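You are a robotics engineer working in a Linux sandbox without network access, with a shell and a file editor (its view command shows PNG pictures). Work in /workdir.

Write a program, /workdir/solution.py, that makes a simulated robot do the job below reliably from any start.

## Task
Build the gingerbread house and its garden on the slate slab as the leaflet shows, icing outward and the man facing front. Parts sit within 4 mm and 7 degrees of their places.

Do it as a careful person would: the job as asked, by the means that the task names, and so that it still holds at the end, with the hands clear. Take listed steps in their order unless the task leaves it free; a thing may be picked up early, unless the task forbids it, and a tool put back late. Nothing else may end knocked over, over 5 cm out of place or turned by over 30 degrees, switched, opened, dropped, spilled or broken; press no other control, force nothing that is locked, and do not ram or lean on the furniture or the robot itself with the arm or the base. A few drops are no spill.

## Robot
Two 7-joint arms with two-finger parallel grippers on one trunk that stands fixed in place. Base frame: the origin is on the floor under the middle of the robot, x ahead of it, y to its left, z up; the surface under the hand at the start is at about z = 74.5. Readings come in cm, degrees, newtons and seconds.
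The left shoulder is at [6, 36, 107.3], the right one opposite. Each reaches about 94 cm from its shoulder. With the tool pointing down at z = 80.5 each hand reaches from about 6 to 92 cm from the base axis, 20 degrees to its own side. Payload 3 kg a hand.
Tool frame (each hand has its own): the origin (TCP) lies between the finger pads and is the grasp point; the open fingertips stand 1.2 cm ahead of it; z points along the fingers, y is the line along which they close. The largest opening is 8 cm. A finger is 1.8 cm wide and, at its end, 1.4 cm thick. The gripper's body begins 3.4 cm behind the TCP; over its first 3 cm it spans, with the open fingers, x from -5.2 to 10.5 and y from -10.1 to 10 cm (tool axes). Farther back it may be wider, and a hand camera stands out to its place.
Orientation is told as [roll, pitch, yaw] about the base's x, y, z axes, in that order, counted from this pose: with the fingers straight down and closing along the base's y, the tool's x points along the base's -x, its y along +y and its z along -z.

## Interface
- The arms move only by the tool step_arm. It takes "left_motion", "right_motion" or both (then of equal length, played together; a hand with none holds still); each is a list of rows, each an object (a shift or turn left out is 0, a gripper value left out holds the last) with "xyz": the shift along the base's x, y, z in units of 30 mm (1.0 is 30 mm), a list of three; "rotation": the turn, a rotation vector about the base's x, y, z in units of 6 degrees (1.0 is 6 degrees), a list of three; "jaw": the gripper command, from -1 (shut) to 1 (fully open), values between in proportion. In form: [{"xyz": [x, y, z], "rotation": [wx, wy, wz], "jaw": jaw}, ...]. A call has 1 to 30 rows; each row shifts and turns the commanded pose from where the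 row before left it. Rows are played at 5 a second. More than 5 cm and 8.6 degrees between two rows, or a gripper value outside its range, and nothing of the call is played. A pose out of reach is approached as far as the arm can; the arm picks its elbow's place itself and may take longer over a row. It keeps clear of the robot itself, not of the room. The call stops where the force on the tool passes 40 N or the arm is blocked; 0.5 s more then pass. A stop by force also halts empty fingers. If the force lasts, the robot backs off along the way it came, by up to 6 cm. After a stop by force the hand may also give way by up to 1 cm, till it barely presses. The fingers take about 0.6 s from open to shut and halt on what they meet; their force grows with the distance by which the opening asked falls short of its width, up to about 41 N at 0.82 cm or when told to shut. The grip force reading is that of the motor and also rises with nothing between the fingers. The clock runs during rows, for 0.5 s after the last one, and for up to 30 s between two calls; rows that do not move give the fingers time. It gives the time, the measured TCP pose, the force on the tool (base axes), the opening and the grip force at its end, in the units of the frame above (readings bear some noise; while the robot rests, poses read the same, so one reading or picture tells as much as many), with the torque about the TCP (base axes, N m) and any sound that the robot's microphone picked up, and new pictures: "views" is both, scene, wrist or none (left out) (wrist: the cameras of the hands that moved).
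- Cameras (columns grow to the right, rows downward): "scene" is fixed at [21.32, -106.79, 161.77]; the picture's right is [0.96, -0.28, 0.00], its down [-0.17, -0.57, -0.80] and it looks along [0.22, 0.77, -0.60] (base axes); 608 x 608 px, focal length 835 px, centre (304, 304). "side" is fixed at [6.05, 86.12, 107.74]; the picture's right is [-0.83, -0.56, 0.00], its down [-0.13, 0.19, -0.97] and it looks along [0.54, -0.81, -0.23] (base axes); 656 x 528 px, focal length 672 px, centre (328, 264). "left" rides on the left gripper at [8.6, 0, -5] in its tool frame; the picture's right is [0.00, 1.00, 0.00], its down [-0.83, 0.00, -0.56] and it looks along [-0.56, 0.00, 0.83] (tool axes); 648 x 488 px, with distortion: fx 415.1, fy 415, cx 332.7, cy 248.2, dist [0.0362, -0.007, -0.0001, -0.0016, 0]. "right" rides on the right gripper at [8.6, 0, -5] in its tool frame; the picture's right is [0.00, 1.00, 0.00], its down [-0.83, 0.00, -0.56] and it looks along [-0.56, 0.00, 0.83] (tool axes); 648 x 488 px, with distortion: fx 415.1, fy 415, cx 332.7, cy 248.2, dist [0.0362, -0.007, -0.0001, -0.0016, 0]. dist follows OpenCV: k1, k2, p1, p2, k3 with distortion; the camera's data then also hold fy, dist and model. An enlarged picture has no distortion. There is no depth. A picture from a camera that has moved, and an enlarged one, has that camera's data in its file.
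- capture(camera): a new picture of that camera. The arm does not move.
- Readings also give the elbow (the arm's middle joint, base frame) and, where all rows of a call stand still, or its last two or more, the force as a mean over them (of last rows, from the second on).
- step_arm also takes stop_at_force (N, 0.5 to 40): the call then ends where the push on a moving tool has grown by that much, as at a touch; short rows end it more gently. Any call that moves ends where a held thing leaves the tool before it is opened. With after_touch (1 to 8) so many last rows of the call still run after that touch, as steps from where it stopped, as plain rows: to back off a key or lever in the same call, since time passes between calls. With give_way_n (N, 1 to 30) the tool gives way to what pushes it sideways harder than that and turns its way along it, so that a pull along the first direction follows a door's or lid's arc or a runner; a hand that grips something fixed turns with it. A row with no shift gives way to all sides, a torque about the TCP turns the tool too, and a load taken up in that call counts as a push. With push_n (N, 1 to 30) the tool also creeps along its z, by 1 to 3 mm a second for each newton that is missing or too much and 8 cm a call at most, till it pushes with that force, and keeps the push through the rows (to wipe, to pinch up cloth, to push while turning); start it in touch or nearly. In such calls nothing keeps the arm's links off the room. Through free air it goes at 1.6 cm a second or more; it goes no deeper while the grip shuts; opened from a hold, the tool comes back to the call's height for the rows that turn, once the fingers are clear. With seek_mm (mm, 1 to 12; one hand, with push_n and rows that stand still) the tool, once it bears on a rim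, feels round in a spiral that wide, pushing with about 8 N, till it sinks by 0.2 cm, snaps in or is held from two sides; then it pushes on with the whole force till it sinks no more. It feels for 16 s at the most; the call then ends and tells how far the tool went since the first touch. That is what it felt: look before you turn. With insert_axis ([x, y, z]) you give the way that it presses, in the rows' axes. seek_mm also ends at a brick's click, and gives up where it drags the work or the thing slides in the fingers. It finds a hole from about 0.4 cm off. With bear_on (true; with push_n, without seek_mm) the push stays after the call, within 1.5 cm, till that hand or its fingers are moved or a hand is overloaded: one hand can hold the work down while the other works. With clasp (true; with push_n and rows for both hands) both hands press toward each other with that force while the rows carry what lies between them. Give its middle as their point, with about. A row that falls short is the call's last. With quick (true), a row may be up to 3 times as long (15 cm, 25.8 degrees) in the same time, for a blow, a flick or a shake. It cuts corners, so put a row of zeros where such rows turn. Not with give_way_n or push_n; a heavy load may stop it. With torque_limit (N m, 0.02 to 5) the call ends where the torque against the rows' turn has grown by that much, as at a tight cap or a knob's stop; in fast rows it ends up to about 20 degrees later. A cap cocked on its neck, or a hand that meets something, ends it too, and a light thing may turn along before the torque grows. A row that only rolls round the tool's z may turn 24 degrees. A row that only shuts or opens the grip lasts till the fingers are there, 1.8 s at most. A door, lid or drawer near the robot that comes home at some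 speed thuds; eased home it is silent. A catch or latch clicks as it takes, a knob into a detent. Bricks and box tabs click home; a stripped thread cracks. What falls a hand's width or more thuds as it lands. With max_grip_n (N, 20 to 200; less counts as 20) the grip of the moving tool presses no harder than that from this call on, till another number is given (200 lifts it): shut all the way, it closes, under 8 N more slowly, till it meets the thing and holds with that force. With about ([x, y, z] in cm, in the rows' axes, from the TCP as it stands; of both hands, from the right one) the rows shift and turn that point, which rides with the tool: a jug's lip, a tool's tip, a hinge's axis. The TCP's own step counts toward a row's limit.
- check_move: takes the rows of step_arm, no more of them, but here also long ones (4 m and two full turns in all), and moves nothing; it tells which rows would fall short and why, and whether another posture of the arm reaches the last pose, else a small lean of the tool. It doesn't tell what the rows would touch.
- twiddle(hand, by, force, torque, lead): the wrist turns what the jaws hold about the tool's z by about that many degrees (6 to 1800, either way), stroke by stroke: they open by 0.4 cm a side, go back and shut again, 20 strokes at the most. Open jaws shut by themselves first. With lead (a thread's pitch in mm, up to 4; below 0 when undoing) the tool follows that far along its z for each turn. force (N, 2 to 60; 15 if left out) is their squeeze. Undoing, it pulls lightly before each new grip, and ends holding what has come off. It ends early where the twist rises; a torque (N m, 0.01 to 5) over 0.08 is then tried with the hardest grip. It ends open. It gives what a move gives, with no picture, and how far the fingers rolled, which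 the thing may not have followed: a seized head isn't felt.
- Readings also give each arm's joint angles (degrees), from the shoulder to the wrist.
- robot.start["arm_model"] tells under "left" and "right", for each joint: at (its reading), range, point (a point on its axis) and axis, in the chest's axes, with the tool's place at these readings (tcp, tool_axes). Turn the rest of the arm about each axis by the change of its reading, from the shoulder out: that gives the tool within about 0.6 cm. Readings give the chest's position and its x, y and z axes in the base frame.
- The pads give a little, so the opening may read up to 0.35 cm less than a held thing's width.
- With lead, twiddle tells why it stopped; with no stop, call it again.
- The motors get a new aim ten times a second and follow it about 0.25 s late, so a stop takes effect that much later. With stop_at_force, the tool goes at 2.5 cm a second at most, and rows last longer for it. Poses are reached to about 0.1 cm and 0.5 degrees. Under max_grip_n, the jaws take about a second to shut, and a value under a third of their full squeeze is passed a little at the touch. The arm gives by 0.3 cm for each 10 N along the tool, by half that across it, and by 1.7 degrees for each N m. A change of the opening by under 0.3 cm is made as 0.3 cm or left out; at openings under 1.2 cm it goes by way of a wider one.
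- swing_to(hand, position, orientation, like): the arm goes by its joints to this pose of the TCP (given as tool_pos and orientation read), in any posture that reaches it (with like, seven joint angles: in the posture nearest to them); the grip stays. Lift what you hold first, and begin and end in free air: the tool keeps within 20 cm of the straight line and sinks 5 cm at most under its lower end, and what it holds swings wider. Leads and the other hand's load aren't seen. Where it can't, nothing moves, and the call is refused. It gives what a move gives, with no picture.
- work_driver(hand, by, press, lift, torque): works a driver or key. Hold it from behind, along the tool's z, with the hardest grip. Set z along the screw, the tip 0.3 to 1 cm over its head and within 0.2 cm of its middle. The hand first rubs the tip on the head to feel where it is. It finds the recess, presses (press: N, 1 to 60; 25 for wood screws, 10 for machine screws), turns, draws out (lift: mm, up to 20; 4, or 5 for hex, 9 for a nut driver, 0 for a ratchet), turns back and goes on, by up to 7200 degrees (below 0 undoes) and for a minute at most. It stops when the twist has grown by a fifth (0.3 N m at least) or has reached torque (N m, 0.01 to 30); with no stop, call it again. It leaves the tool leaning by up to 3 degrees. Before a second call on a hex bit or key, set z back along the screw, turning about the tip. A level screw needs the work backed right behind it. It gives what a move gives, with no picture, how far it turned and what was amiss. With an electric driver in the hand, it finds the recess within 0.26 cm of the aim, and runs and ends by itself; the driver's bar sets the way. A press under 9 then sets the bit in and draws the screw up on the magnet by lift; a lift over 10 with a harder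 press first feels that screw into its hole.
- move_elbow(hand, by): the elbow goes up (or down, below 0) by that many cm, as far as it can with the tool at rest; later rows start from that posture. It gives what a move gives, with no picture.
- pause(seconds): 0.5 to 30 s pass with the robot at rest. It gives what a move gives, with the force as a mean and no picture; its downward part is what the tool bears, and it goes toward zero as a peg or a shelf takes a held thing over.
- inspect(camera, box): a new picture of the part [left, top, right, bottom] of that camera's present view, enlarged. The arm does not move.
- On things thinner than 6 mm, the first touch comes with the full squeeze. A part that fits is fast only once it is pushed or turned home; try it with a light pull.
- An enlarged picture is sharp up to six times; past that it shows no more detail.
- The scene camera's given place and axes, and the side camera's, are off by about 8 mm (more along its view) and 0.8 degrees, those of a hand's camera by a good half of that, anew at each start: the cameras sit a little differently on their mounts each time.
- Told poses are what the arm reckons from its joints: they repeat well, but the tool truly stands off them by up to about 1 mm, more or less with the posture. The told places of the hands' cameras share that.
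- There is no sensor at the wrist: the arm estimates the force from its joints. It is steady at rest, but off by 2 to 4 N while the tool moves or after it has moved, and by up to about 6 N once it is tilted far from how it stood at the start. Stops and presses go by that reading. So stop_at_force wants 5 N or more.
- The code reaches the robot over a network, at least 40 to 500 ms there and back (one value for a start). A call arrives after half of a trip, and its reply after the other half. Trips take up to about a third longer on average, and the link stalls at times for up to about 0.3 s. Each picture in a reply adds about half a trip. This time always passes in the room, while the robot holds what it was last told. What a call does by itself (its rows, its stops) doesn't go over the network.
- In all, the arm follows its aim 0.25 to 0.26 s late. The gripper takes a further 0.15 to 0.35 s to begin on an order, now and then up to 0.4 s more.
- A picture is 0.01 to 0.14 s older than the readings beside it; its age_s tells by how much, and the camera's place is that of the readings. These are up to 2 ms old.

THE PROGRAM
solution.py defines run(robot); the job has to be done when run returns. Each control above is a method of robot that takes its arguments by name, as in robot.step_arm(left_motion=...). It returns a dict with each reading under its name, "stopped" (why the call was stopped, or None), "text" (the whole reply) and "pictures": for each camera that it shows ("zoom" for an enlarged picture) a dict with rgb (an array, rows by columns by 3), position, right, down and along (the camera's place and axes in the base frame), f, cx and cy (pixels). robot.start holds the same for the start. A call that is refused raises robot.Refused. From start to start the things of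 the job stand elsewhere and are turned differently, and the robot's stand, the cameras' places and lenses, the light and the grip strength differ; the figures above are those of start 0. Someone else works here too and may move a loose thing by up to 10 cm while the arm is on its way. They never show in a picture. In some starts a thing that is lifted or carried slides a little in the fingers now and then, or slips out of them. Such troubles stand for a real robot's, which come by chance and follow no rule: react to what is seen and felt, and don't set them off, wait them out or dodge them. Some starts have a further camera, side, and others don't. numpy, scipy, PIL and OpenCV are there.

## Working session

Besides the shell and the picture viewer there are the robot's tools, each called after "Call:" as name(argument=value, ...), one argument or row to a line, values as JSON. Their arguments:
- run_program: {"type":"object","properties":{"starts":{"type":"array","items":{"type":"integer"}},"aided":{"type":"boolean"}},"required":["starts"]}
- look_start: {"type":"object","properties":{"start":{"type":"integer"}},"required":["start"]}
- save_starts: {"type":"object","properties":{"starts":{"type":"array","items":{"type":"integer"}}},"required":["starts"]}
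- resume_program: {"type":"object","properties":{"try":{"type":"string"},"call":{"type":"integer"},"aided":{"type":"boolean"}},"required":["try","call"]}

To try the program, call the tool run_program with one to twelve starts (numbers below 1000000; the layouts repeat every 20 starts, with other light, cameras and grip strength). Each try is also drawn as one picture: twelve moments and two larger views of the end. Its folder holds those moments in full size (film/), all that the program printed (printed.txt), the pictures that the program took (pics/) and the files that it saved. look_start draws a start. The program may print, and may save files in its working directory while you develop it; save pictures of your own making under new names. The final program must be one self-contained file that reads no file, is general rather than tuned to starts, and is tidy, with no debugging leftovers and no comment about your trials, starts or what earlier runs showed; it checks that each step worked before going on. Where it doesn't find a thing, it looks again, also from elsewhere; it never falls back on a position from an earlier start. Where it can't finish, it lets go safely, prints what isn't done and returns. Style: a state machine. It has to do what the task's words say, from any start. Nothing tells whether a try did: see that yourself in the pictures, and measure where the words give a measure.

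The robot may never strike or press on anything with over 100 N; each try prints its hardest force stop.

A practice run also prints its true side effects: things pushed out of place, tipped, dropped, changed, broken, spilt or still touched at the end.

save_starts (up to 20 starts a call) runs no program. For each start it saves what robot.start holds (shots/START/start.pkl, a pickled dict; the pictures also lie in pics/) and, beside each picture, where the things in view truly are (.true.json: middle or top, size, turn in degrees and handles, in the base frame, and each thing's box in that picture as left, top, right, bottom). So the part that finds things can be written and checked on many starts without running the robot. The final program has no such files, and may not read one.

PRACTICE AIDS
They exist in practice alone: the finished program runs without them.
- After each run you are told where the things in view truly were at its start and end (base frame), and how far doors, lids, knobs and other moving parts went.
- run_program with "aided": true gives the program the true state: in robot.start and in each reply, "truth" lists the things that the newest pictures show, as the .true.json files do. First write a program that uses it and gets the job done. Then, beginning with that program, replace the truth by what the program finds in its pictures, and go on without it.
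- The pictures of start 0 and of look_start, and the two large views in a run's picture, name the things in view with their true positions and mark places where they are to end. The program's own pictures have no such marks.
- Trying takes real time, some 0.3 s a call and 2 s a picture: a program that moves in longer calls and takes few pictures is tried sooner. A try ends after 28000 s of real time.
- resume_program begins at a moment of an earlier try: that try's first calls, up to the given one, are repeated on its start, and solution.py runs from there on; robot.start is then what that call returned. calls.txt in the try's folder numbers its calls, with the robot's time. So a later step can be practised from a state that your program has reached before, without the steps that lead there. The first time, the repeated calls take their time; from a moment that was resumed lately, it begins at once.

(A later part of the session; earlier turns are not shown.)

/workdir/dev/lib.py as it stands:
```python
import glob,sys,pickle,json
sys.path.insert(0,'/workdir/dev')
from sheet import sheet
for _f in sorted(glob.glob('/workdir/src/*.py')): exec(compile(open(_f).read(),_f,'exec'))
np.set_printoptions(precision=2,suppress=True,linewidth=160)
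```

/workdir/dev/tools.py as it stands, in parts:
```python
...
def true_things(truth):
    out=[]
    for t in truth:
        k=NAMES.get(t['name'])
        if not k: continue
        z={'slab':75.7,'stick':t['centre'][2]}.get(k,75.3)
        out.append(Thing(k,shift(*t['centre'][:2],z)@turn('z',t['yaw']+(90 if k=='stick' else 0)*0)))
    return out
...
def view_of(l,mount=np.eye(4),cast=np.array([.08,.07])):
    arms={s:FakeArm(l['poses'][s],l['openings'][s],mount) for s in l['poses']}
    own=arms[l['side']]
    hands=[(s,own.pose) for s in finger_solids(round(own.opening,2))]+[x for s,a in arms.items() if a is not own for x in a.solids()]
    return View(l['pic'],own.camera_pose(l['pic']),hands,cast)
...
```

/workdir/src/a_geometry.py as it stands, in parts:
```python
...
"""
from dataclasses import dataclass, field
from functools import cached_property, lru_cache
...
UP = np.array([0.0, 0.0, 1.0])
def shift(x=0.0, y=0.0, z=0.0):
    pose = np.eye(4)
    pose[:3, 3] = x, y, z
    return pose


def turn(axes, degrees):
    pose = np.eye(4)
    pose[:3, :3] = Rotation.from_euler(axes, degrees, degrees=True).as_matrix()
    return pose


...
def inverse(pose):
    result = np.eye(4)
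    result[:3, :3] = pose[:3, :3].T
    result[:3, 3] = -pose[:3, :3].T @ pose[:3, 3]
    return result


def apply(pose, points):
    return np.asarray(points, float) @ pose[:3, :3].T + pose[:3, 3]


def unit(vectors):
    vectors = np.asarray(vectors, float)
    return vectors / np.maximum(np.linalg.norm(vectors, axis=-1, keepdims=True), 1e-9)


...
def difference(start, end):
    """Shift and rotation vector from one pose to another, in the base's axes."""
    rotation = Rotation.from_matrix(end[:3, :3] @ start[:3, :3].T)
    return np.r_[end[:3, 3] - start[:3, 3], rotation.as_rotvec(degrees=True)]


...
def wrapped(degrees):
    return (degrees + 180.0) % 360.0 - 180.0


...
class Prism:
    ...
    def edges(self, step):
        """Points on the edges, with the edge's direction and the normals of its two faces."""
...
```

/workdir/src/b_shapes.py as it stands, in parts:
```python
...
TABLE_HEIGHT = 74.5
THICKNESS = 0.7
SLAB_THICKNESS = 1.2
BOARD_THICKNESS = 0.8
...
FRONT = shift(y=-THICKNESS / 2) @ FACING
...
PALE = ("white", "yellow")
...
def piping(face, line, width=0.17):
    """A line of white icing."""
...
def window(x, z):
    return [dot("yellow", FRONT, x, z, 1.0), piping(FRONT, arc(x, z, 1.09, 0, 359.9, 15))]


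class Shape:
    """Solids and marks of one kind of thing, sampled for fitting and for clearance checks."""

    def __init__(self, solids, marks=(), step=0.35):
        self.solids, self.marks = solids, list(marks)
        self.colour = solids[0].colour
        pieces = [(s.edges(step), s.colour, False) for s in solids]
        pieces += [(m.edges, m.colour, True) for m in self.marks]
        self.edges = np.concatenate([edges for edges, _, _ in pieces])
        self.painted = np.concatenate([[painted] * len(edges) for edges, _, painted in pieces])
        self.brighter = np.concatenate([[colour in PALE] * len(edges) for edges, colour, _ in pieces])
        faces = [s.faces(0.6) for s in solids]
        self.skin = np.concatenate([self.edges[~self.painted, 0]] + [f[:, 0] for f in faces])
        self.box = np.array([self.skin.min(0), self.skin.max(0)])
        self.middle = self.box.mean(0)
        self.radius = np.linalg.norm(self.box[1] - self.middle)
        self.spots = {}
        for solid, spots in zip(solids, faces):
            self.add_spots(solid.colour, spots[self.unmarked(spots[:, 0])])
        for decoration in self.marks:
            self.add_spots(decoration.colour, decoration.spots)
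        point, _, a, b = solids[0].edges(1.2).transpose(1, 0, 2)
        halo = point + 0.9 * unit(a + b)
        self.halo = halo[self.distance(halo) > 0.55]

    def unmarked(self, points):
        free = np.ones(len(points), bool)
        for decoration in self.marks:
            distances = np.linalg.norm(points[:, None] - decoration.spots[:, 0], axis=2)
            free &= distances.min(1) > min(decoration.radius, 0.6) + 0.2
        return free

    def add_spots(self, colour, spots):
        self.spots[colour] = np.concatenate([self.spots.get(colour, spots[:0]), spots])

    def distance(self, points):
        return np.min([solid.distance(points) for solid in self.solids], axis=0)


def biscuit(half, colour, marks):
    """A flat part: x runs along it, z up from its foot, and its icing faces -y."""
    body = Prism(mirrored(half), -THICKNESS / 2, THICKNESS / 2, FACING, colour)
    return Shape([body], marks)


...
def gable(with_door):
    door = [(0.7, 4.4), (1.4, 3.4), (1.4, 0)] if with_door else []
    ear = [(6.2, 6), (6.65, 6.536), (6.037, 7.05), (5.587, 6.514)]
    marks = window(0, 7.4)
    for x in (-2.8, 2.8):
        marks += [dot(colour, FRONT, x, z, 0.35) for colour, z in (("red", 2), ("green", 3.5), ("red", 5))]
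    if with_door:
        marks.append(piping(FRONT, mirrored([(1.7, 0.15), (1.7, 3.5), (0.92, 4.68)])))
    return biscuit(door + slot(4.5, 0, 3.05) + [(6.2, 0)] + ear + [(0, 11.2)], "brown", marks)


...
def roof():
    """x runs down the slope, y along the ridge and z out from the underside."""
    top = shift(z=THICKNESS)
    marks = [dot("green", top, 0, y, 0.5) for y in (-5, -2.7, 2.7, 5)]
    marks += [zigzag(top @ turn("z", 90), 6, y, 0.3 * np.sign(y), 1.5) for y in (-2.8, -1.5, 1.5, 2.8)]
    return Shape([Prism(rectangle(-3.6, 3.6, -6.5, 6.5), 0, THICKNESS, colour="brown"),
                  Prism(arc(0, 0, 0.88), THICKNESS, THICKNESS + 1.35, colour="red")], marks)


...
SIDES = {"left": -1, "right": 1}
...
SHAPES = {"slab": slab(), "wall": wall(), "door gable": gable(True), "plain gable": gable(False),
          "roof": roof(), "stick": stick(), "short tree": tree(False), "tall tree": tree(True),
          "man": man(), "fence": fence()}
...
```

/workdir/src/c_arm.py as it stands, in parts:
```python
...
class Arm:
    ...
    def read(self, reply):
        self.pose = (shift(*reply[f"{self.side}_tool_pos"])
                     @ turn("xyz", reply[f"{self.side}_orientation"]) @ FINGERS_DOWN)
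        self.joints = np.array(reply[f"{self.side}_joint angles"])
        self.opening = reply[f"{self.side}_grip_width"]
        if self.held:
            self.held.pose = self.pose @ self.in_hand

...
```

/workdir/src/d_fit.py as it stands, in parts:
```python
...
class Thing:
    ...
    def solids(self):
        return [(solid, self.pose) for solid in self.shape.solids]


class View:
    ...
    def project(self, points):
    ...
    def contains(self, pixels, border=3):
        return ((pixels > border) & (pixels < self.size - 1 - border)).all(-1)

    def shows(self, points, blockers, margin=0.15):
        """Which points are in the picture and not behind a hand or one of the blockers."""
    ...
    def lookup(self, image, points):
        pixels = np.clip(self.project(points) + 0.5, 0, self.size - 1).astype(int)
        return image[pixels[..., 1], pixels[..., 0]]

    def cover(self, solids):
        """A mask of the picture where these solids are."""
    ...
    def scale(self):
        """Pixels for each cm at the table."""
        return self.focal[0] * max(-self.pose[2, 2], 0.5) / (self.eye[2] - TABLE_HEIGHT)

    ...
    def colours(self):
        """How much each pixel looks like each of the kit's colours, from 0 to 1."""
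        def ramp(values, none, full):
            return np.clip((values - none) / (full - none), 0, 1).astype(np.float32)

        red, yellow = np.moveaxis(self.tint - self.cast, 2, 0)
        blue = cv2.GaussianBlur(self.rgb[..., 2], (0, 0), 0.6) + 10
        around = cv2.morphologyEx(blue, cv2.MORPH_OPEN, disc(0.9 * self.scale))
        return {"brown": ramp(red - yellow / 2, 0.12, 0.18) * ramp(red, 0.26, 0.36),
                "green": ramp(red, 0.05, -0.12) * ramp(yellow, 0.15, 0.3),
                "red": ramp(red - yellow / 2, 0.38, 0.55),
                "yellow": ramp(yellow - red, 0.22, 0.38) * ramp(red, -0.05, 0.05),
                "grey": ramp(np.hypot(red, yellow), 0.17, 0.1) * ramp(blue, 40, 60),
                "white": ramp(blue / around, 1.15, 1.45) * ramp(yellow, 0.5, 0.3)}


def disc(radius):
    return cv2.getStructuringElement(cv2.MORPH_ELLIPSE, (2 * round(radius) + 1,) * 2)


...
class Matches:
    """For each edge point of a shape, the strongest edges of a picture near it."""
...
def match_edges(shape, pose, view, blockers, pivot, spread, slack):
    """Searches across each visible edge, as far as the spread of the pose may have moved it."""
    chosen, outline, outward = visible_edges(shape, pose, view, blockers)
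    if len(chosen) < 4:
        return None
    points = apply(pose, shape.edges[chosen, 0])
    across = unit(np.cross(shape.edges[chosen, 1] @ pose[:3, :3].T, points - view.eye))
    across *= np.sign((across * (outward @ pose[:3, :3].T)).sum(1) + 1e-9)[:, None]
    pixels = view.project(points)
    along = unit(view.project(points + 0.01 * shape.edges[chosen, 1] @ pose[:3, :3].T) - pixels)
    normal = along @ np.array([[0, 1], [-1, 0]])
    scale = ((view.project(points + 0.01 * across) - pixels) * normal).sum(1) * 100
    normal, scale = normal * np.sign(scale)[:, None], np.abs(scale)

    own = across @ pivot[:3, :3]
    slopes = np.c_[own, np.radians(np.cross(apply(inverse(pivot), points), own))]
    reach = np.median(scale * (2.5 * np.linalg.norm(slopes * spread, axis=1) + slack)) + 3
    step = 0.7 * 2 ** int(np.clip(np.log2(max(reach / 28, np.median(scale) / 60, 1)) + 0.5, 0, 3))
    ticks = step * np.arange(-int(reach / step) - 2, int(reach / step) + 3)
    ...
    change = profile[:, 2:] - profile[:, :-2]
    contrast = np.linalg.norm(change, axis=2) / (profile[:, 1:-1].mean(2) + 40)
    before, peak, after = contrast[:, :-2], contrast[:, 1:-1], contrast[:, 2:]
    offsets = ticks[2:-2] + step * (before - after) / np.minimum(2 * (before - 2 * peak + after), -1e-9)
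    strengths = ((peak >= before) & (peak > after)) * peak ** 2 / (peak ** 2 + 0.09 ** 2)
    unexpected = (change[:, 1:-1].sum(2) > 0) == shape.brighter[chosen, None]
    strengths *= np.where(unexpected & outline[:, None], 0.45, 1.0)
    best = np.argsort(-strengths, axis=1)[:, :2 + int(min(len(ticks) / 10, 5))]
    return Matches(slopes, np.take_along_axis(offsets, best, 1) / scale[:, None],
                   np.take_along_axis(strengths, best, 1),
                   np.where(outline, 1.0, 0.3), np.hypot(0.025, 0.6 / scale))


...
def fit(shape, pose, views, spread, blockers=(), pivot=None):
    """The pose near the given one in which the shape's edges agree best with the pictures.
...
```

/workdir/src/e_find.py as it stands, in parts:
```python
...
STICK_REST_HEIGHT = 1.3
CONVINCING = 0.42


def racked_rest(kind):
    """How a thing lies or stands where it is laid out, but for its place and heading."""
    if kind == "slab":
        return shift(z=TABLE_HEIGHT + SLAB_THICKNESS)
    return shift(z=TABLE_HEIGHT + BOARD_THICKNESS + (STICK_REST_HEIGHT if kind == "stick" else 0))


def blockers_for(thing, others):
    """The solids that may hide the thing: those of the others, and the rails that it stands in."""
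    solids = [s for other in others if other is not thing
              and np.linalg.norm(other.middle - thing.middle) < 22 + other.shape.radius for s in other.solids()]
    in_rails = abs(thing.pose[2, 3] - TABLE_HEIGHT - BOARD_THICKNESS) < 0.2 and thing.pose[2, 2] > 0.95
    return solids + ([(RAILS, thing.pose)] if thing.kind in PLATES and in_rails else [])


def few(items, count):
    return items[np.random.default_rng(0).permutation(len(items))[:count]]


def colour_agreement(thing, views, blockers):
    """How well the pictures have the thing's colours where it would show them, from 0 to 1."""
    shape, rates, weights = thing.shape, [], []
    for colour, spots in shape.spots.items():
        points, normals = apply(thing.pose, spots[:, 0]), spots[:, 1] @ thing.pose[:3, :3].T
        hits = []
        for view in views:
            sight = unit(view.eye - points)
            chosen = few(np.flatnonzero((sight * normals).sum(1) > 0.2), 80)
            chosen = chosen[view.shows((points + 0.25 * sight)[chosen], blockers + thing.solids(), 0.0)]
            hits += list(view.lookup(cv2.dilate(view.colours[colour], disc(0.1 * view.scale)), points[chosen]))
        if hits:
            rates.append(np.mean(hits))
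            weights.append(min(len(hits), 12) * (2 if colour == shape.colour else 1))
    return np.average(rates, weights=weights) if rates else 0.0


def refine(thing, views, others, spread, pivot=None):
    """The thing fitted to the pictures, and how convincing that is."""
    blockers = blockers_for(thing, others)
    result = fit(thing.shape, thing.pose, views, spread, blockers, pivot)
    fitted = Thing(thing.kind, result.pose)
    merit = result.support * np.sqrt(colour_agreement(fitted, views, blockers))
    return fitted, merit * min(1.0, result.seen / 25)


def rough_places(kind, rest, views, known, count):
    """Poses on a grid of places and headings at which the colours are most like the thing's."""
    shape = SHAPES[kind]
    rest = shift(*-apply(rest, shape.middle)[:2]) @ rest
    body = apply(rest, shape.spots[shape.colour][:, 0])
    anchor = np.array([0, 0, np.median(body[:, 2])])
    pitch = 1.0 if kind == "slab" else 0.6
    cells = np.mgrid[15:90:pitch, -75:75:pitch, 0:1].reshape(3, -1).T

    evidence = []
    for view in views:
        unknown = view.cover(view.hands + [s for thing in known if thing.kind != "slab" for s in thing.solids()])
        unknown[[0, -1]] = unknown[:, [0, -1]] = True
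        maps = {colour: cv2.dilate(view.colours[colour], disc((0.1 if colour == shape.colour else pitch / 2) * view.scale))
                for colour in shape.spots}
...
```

View /tmp/s.png

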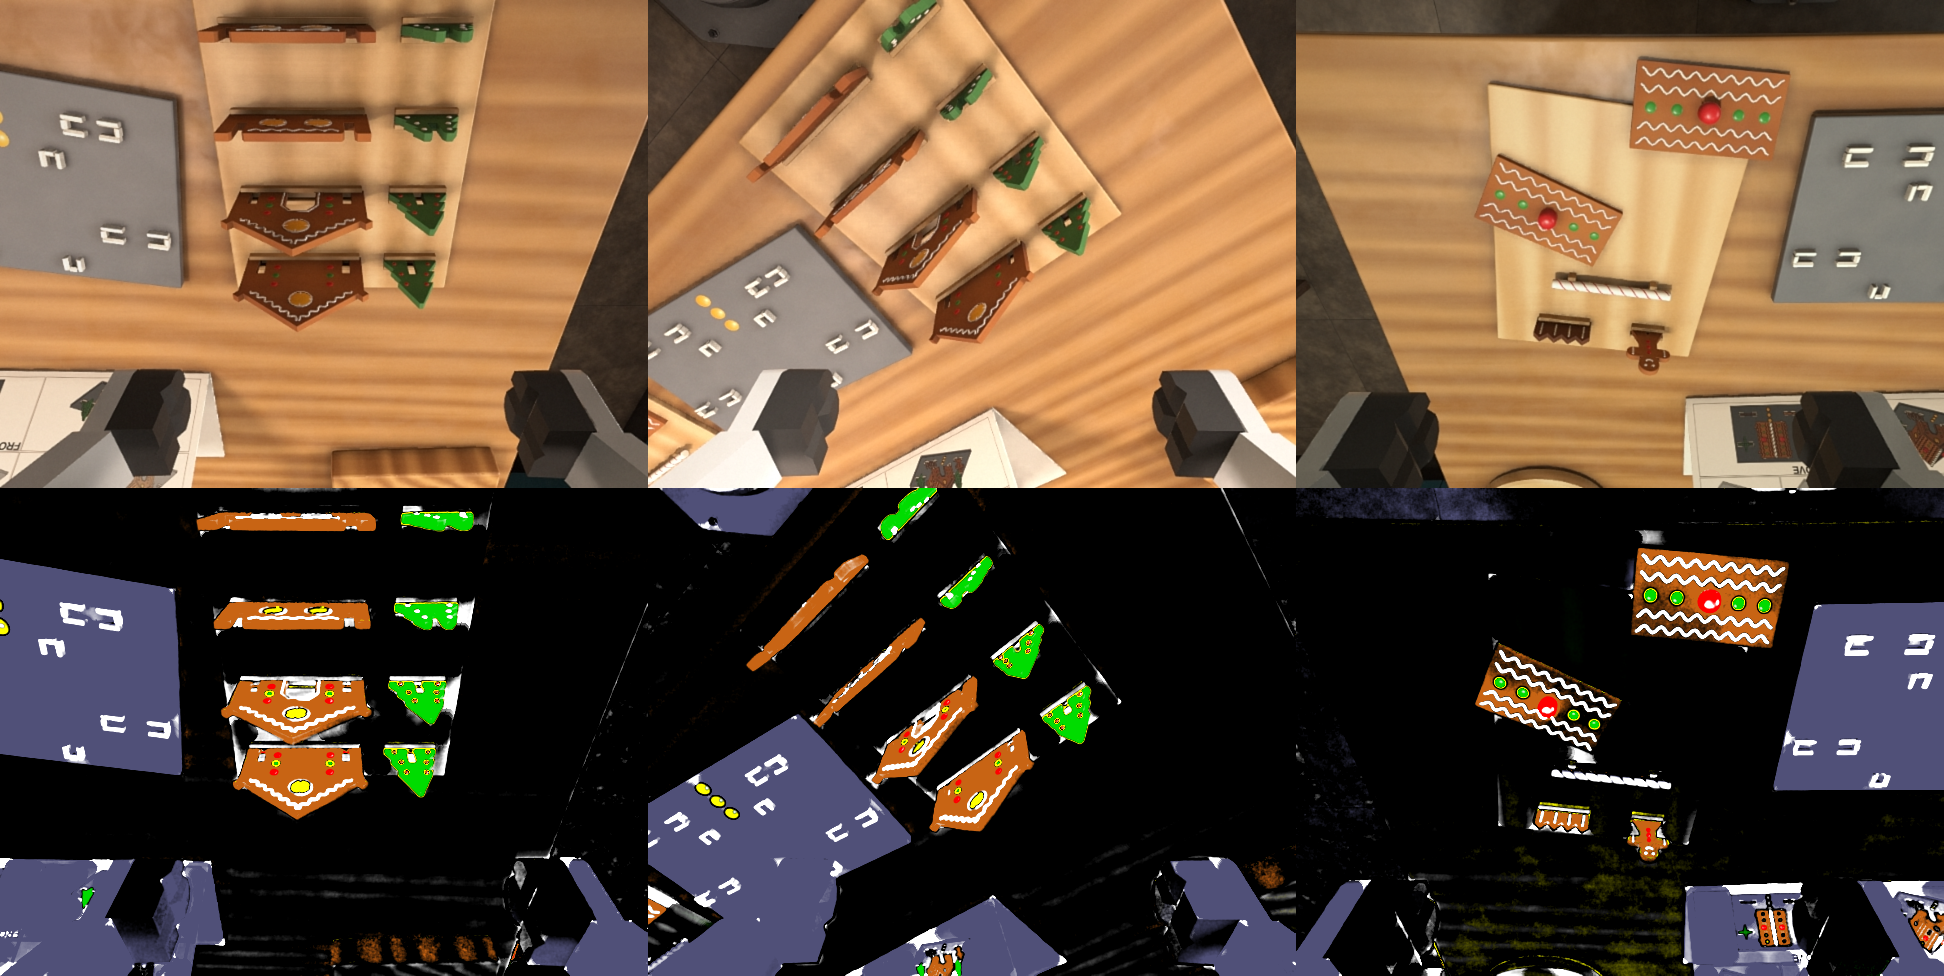

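```bash
cd /workdir; python3 - <<'E'
s=open('src/b_shapes.py').read()
a=s.index('class Shape:'); b=s.index('def biscuit(')
s=s[:a]+'''class Shape:
    """Solids and marks of one kind of thing, sampled for fitting and for clearance checks."""

    def __init__(self, solids, marks=(), step=0.35):
        self.solids, self.colour = solids, solids[0].colour
        pieces = [(s.edges(step), s.colour, np.inf) for s in solids] + [(m.edges, m.colour, m.radius) for m in marks]
        self.edges = np.concatenate([edges for edges, _, _ in pieces])
        self.girth = np.concatenate([[radius] * len(edges) for edges, _, radius in pieces])
        self.brighter = np.concatenate([[colour in PALE] * len(edges) for edges, colour, _ in pieces])
        self.painted = np.isfinite(self.girth)
        faces = [s.faces(1.7 * step) for s in solids]
        self.skin = np.concatenate([self.edges[~self.painted, 0]] + [f[:, 0] for f in faces])
        self.box = np.array([self.skin.min(0), self.skin.max(0)])
        self.middle = self.box.mean(0)
        self.radius = np.linalg.norm(self.box[1] - self.middle)
        point, _, a, b = solids[0].edges(1.2).transpose(1, 0, 2)
        halo = point + 0.9 * unit(a + b)
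        self.halo = halo[self.distance(halo) > 0.55]

        self.spots = {}
        for solid, spots in zip(solids, faces):
            for decoration in marks:
                distances = np.linalg.norm(spots[:, None, 0] - decoration.spots[:, 0], axis=2)
                spots = spots[distances.min(1) > min(decoration.radius, 0.4) + 0.2]
            self.add_spots(solid.colour, spots)
        for decoration in marks:
            self.add_spots(decoration.colour, decoration.spots)

    def add_spots(self, colour, spots):
        self.spots[colour] = np.concatenate([self.spots.get(colour, spots[:0]), spots])

    def with_bare_back(self):
        """Notes that the face behind the icing has none."""
        iced = np.concatenate([spots for colour, spots in self.spots.items() if colour in PALE])
        self.add_spots("bare", np.stack([iced[:, 0] - (THICKNESS + 0.08) * iced[:, 1], -iced[:, 1]], 1))
        return self

    def distance(self, points):
        return np.min([solid.distance(points) for solid in self.solids], axis=0)


'''+s[b:]
s=s.replace('''    return Shape([body], marks)''','''    return Shape([body], marks).with_bare_back() if colour == "brown" else Shape([body], marks)''')
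s=s.replace('''colour="red")], marks)''','''colour="red")], marks).with_bare_back()''')
s=s.replace('''    marks = window(0, 7.4)
''','''    marks = window(0, 7.4)
    for side in (-1, 1):
        marks.append(piping(FRONT, [(side * (5.0 - 0.5 * i), 6.2 + 0.415 * i - 0.2 * (i % 2) + 0.1) for i in range(10)]))
''') if False else s
open('src/b_shapes.py','w').write(s)

s=open('src/d_fit.py').read()
s=s.replace('''        return {"brown": ramp''','''        maps = {"brown": ramp''').replace('''ramp(yellow, 0.5, 0.3)}
''','''ramp(yellow, 0.5, 0.3)}
        maps["bare"] = 1 - cv2.dilate(np.maximum(maps["white"], maps["yellow"]), disc(0.1 * self.scale))
        return maps
''')
s=s.replace('''    return Matches(slopes, np.take_along_axis(offsets, best, 1) / scale[:, None],
                   np.take_along_axis(strengths, best, 1),
                   np.where(outline, 1.0, 0.3), np.hypot(0.025, 0.6 / scale))''','''    breadth = shape.girth[chosen] * scale * (np.abs((across * outward).sum(1)) + 0.01)
    return Matches(slopes, np.take_along_axis(offsets, best, 1) / scale[:, None],
                   np.take_along_axis(strengths, best, 1),
                   np.where(outline, 1.0, 0.3) * np.minimum(breadth / 2.5, 1), np.hypot(0.025, 0.6 / scale))''')
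s=s.replace('''    points = apply(pose, shape.edges[chosen, 0])
    across = unit(np.cross(shape.edges[chosen, 1] @ pose[:3, :3].T, points - view.eye))
    across *= np.sign((across * (outward @ pose[:3, :3].T)).sum(1) + 1e-9)[:, None]
    pixels = view.project(points)
    along = unit(view.project(points + 0.01 * shape.edges[chosen, 1] @ pose[:3, :3].T) - pixels)''','''    points = apply(pose, shape.edges[chosen, 0])
    ways, outward = shape.edges[chosen, 1] @ pose[:3, :3].T, outward @ pose[:3, :3].T
    across = unit(np.cross(ways, points - view.eye))
    across *= np.sign((across * outward).sum(1) + 1e-9)[:, None]
    pixels = view.project(points)
    along = unit(view.project(points + 0.01 * ways) - pixels)''')
open('src/d_fit.py','w').write(s)

s=open('src/e_find.py').read()
a=s.index('def colour_agreement')
s=s[:a]+'''def colour_agreement(thing, views, blockers):
    """How well the pictures have the thing's colours where it would show them and not around it."""
    shape, hits = thing.shape, defaultdict(list)
    for view in views:
        hidden = view.cover(view.hands + [(solid, pose) for solid, pose in blockers if solid.colour == shape.colour]
                            + thing.solids())
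        halo = apply(thing.pose, shape.halo)
        halo = halo[view.contains(view.project(halo)) & ~view.lookup(hidden, halo)]
        hits["halo"] += list(1 - view.lookup(view.colours[shape.colour], halo))
        for colour, spots in shape.spots.items():
            points, normals = apply(thing.pose, spots[:, 0]), spots[:, 1] @ thing.pose[:3, :3].T
            sight = unit(view.eye - points)
            chosen = few(np.flatnonzero((sight * normals).sum(1) > 0.2), 80)
            chosen = chosen[view.shows((points + 0.25 * sight)[chosen], blockers + thing.solids(), 0.0)]
            image = view.colours[colour]
            image = image if colour == "bare" else cv2.dilate(image, disc(0.1 * view.scale))
            hits[colour] += list(view.lookup(image, points[chosen]))
    weights = [min(len(found), 16) * (0.3 if colour == "red" else 1) for colour, found in hits.items()]
    rates = [np.log(0.15 + 0.85 * np.mean(found)) if found else 0 for found in hits.values()]
    return np.exp(np.average(rates, weights=weights)) if hits[shape.colour] else 0.0


def refine(thing, views, others, spread, pivot=None):
    """The thing fitted to the pictures, and how convincing that is, from 0 to 1."""
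    blockers = blockers_for(thing, others)
    result = fit(thing.shape, thing.pose, views, spread, blockers, pivot)
    fitted = Thing(thing.kind, result.pose)
    return fitted, result.support * min(1.0, result.seen / 25) * colour_agreement(fitted, views, blockers)


def rough_places(kind, rest, views, masks, count):
    """Poses on a grid of places and headings at which the colours are most like the thing's."""
    shape = SHAPES[kind]
    rest = shift(*-apply(rest, shape.middle)[:2]) @ rest
    anchor = UP * np.median(apply(rest, shape.spots[shape.colour][:, 0])[:, 2])
    pitch = 1.0 if kind == "slab" else 0.6
    cells = np.mgrid[15:90:pitch, -75:75:pitch, 0:1].reshape(3, -1).T
    evidence = [{colour: np.where(mask, 0.4, cv2.dilate(
        view.colours[colour], disc(view.scale * (0.1 if colour in (shape.colour, "bare") else pitch / 2))))
        for colour in shape.spots} for view, mask in zip(views, masks)]
    at_anchor = np.array([view.lookup(cv2.dilate(maps[shape.colour], disc(0.6 * view.scale)), cells + anchor)
                          for view, maps in zip(views, evidence)])
    cells = few(cells[(at_anchor.max(0) > 0.7) & (at_anchor.min(0) > 0.3)], 2500)

    headings = np.arange(0, 360, 6 if kind == "slab" else 9)
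    scores = np.zeros((len(headings), len(cells)))
    for view, maps in zip(views, evidence):
        inside = view.contains(view.project(cells + anchor), 0)
        places, sight = cells[inside, None], unit(view.eye - cells[inside] - anchor)
        for row, angle in zip(scores, headings):
            pose = turn("z", angle) @ rest
            row[inside] += 1.5 * (0.4 - view.lookup(maps[shape.colour], places + apply(pose, few(shape.halo, 24))).mean(1))
            for colour, spots in shape.spots.items():
                weight, spots = (3.0, few(spots, 50)) if colour == shape.colour else (2.5 / len(maps), few(spots, 16))
                facing = sight @ (spots[:, 1] @ pose[:3, :3].T).T > 0.15
                hits = view.lookup(maps[colour], places + apply(pose, spots[:, 0])) - (0.9 if colour == "bare" else 0.4)
                row[inside] += weight * (hits * facing).sum(1) / (facing.sum(1) + 1)

    poses = []
    while len(poses) < count and scores.size and scores.max() > 0.8:
        angle, cell = np.unravel_index(scores.argmax(), scores.shape)
        poses.append(shift(*cells[cell]) @ turn("z", headings[angle]) @ rest)
        scores[np.ix_(np.abs(wrapped(headings - headings[angle])) < 25,
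                      np.linalg.norm(cells - cells[cell], axis=1) < 1.5)] = 0
    return poses


def overlaps(thing, other):
    return (other.shape.distance(apply(inverse(other.pose) @ thing.pose, few(thing.shape.skin, 200))) < 0).mean() > 0.15


def identify(kinds, rests, views, known, lean=0.5):
    """Those of the wanted things that the pictures show, apart from the known ones; the clearest first."""
    found, kinds = [], list(kinds)
    while kinds:
        others, count, candidates = known + found, len(found), []
        masks = [view.cover(view.hands + [s for t in others if t.kind != "slab" for s in t.solids()]) for view in views]
        for mask in masks:
            mask[[0, -1]] = mask[:, [0, -1]] = True
        for kind in sorted(set(kinds)):
            for rest in rests(kind):
                candidates += [refine(Thing(kind, pose), views, others, (0.5, 0.5, lean / 2, lean, lean, 4))
                               for pose in rough_places(kind, rest, views, masks, 8)]
        for thing, merit in sorted(candidates, key=lambda candidate: -candidate[1]):
            if merit > CONVINCING and thing.kind in kinds and not any(overlaps(thing, t) for t in known + found):
                thing.merit = merit
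                found.append(thing)
                kinds.remove(thing.kind)
        if len(found) == count:
            break
    return found
'''
s=s.replace('''def racked_rest(kind):''','''def laid_out(kind):''').replace('''return shift(z=TABLE_HEIGHT + SLAB_THICKNESS)''','''return [shift(z=TABLE_HEIGHT + SLAB_THICKNESS)]''').replace('''    return shift(z=TABLE_HEIGHT + BOARD_THICKNESS + (STICK_REST_HEIGHT if kind == "stick" else 0))''','''    return [shift(z=TABLE_HEIGHT + BOARD_THICKNESS + (STICK_REST_HEIGHT if kind == "stick" else 0))]''').replace("CONVINCING = 0.42","CONVINCING = 0.35")
open('src/e_find.py','w').write(s)
s=open('src/a_geometry.py').read()
s=s.replace("from dataclasses import dataclass, field","from collections import defaultdict\nfrom dataclasses import dataclass")
open('src/a_geometry.py','w').write(s)
E
cat > /tmp/a.py <<'E'
from tools import *
ALL=['door gable','plain gable','wall','wall','tall tree','tall tree','short tree','short tree','roof','roof','man','fence','stick']
for n in sys.argv[1:]:
    D=pickle.load(open(f'runs/{n}/log.pkl','rb')); T=true_things(D['truth'])
    S=[t for t in T if t.kind=='slab'][0]; V=[]
    for side in SIDES:
        l=[l for l in D['log'] if l['side']==side and l['tag']=='slab0'][0]; v=view_of(l)
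        t=time.time(); s,=identify(['slab'],laid_out,[v],[],1.0); print('slab',difference(S.pose,s.pose),round(s.merit,2),round(time.time()-t,1))
        M=inverse(v.pose)@S.pose@inverse(s.pose)@v.pose
        g=S.shape.spots['grey']; cast=np.median(v.lookup(v.tint,apply(s.pose,g[g[:,1,2]>.9,0])),0)
        V+=[view_of(l,M,cast) for l in D['log'] if l['side']==side and l['tag'].startswith('board')]
    t=time.time(); F=identify(ALL*2,laid_out,V,[S]); print(round(time.time()-t,1))
    for x in F:
        e=min((difference(u.pose,x.pose) for u in T if u.kind==x.kind),key=lambda d:np.linalg.norm(d[:3]))
        print(f'{x.kind:12}',e,round(x.merit,2))
E
export PYTHONPATH=dev:$PYTHONPATH; python3 /tmp/a.py 007_start1 007_start7
```

```text
slab [ 0.06  0.55 -0.52  0.43 -0.13 -0.06] 0.54 1.2
slab [ 0.19 -0.05 -0.12 -0.16  0.34  0.09] 0.54 1.1
21.3
roof         [-0.04 -0.05 -0.02 -0.47 -0.03  0.11] 0.69
roof         [   0.05   -0.06   -0.06   -0.31   -0.26 -179.62] 0.65
wall         [-0.11 -0.07  0.07  0.16  0.08  0.31] 0.6
short tree   [ -0.16  -0.14   0.14  -0.19   0.29 179.14] 0.58
man          [ 0.05  0.04 -0.06 -0.01  0.38 -0.69] 0.58
door gable   [-0.06 -0.06 -0.02  0.22 -0.05  0.46] 0.57
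wall         [-0.1  -0.1   0.09  0.12  0.14  0.2 ] 0.55
stick        [ 0.17  0.05 -0.19  0.05  0.02 -0.69] 0.55
plain gable  [-0.   -0.04 -0.05  0.26 -0.31  0.5 ] 0.53
tall tree    [ -0.16  -0.1    0.05   0.19   0.14 179.84] 0.5
short tree   [ -0.1   -0.15   0.15  -0.44   0.23 179.83] 0.46
stick        [ 21.25  12.93  -0.52   0.02  -0.29 178.07] 0.41
fence        [ 0.24  0.07 -0.26 -0.02 -0.55  0.75] 0.54
tall tree    [-0.07 -0.08 -0.11 -0.05  0.04  0.06] 0.44
slab [ 0.06 -0.29  0.15  0.3   0.03 -0.75] 0.57 1.2
slab [-0.59 -0.18  0.55  0.14  0.27 -0.48] 0.56 1.2
32.4
roof         [   0.14   -0.19   -0.21   -0.13   -0.05 -179.2 ] 0.74
short tree   [  -0.03   -0.12   -0.04    0.14    0.11 -179.09] 0.72
short tree   [   0.01   -0.07   -0.1     0.01    0.07 -179.13] 0.71
stick        [ 0.11 -0.06 -0.22  0.01 -0.    0.62] 0.63
man          [ 0.18 -0.02 -0.23 -0.05  0.26 -0.31] 0.62
wall         [-0.03 -0.12 -0.05  0.12  0.02  0.96] 0.62
wall         [-0.08 -0.05 -0.08  0.24  0.6   0.99] 0.57
tall tree    [ 0.07 -0.02 -0.17  0.07  0.    1.21] 0.53
door gable   [ 0.05 -0.05 -0.08  0.   -0.08  0.69] 0.51
tall tree    [   0.13    0.12   -0.21   -0.08    0.1  -178.93] 0.51
stick        [  18.82   20.83   -0.47   -0.05    0.09 -168.25] 0.49
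roof         [   0.04   -0.29   -0.03    2.39   -0.08 -179.67] 0.46
plain gable  [ 0.14  0.08 -0.13  0.07 -0.38  0.88] 0.45
fence        [ 0.31 -0.08 -0.41 -0.04 -0.11  1.21] 0.67
```

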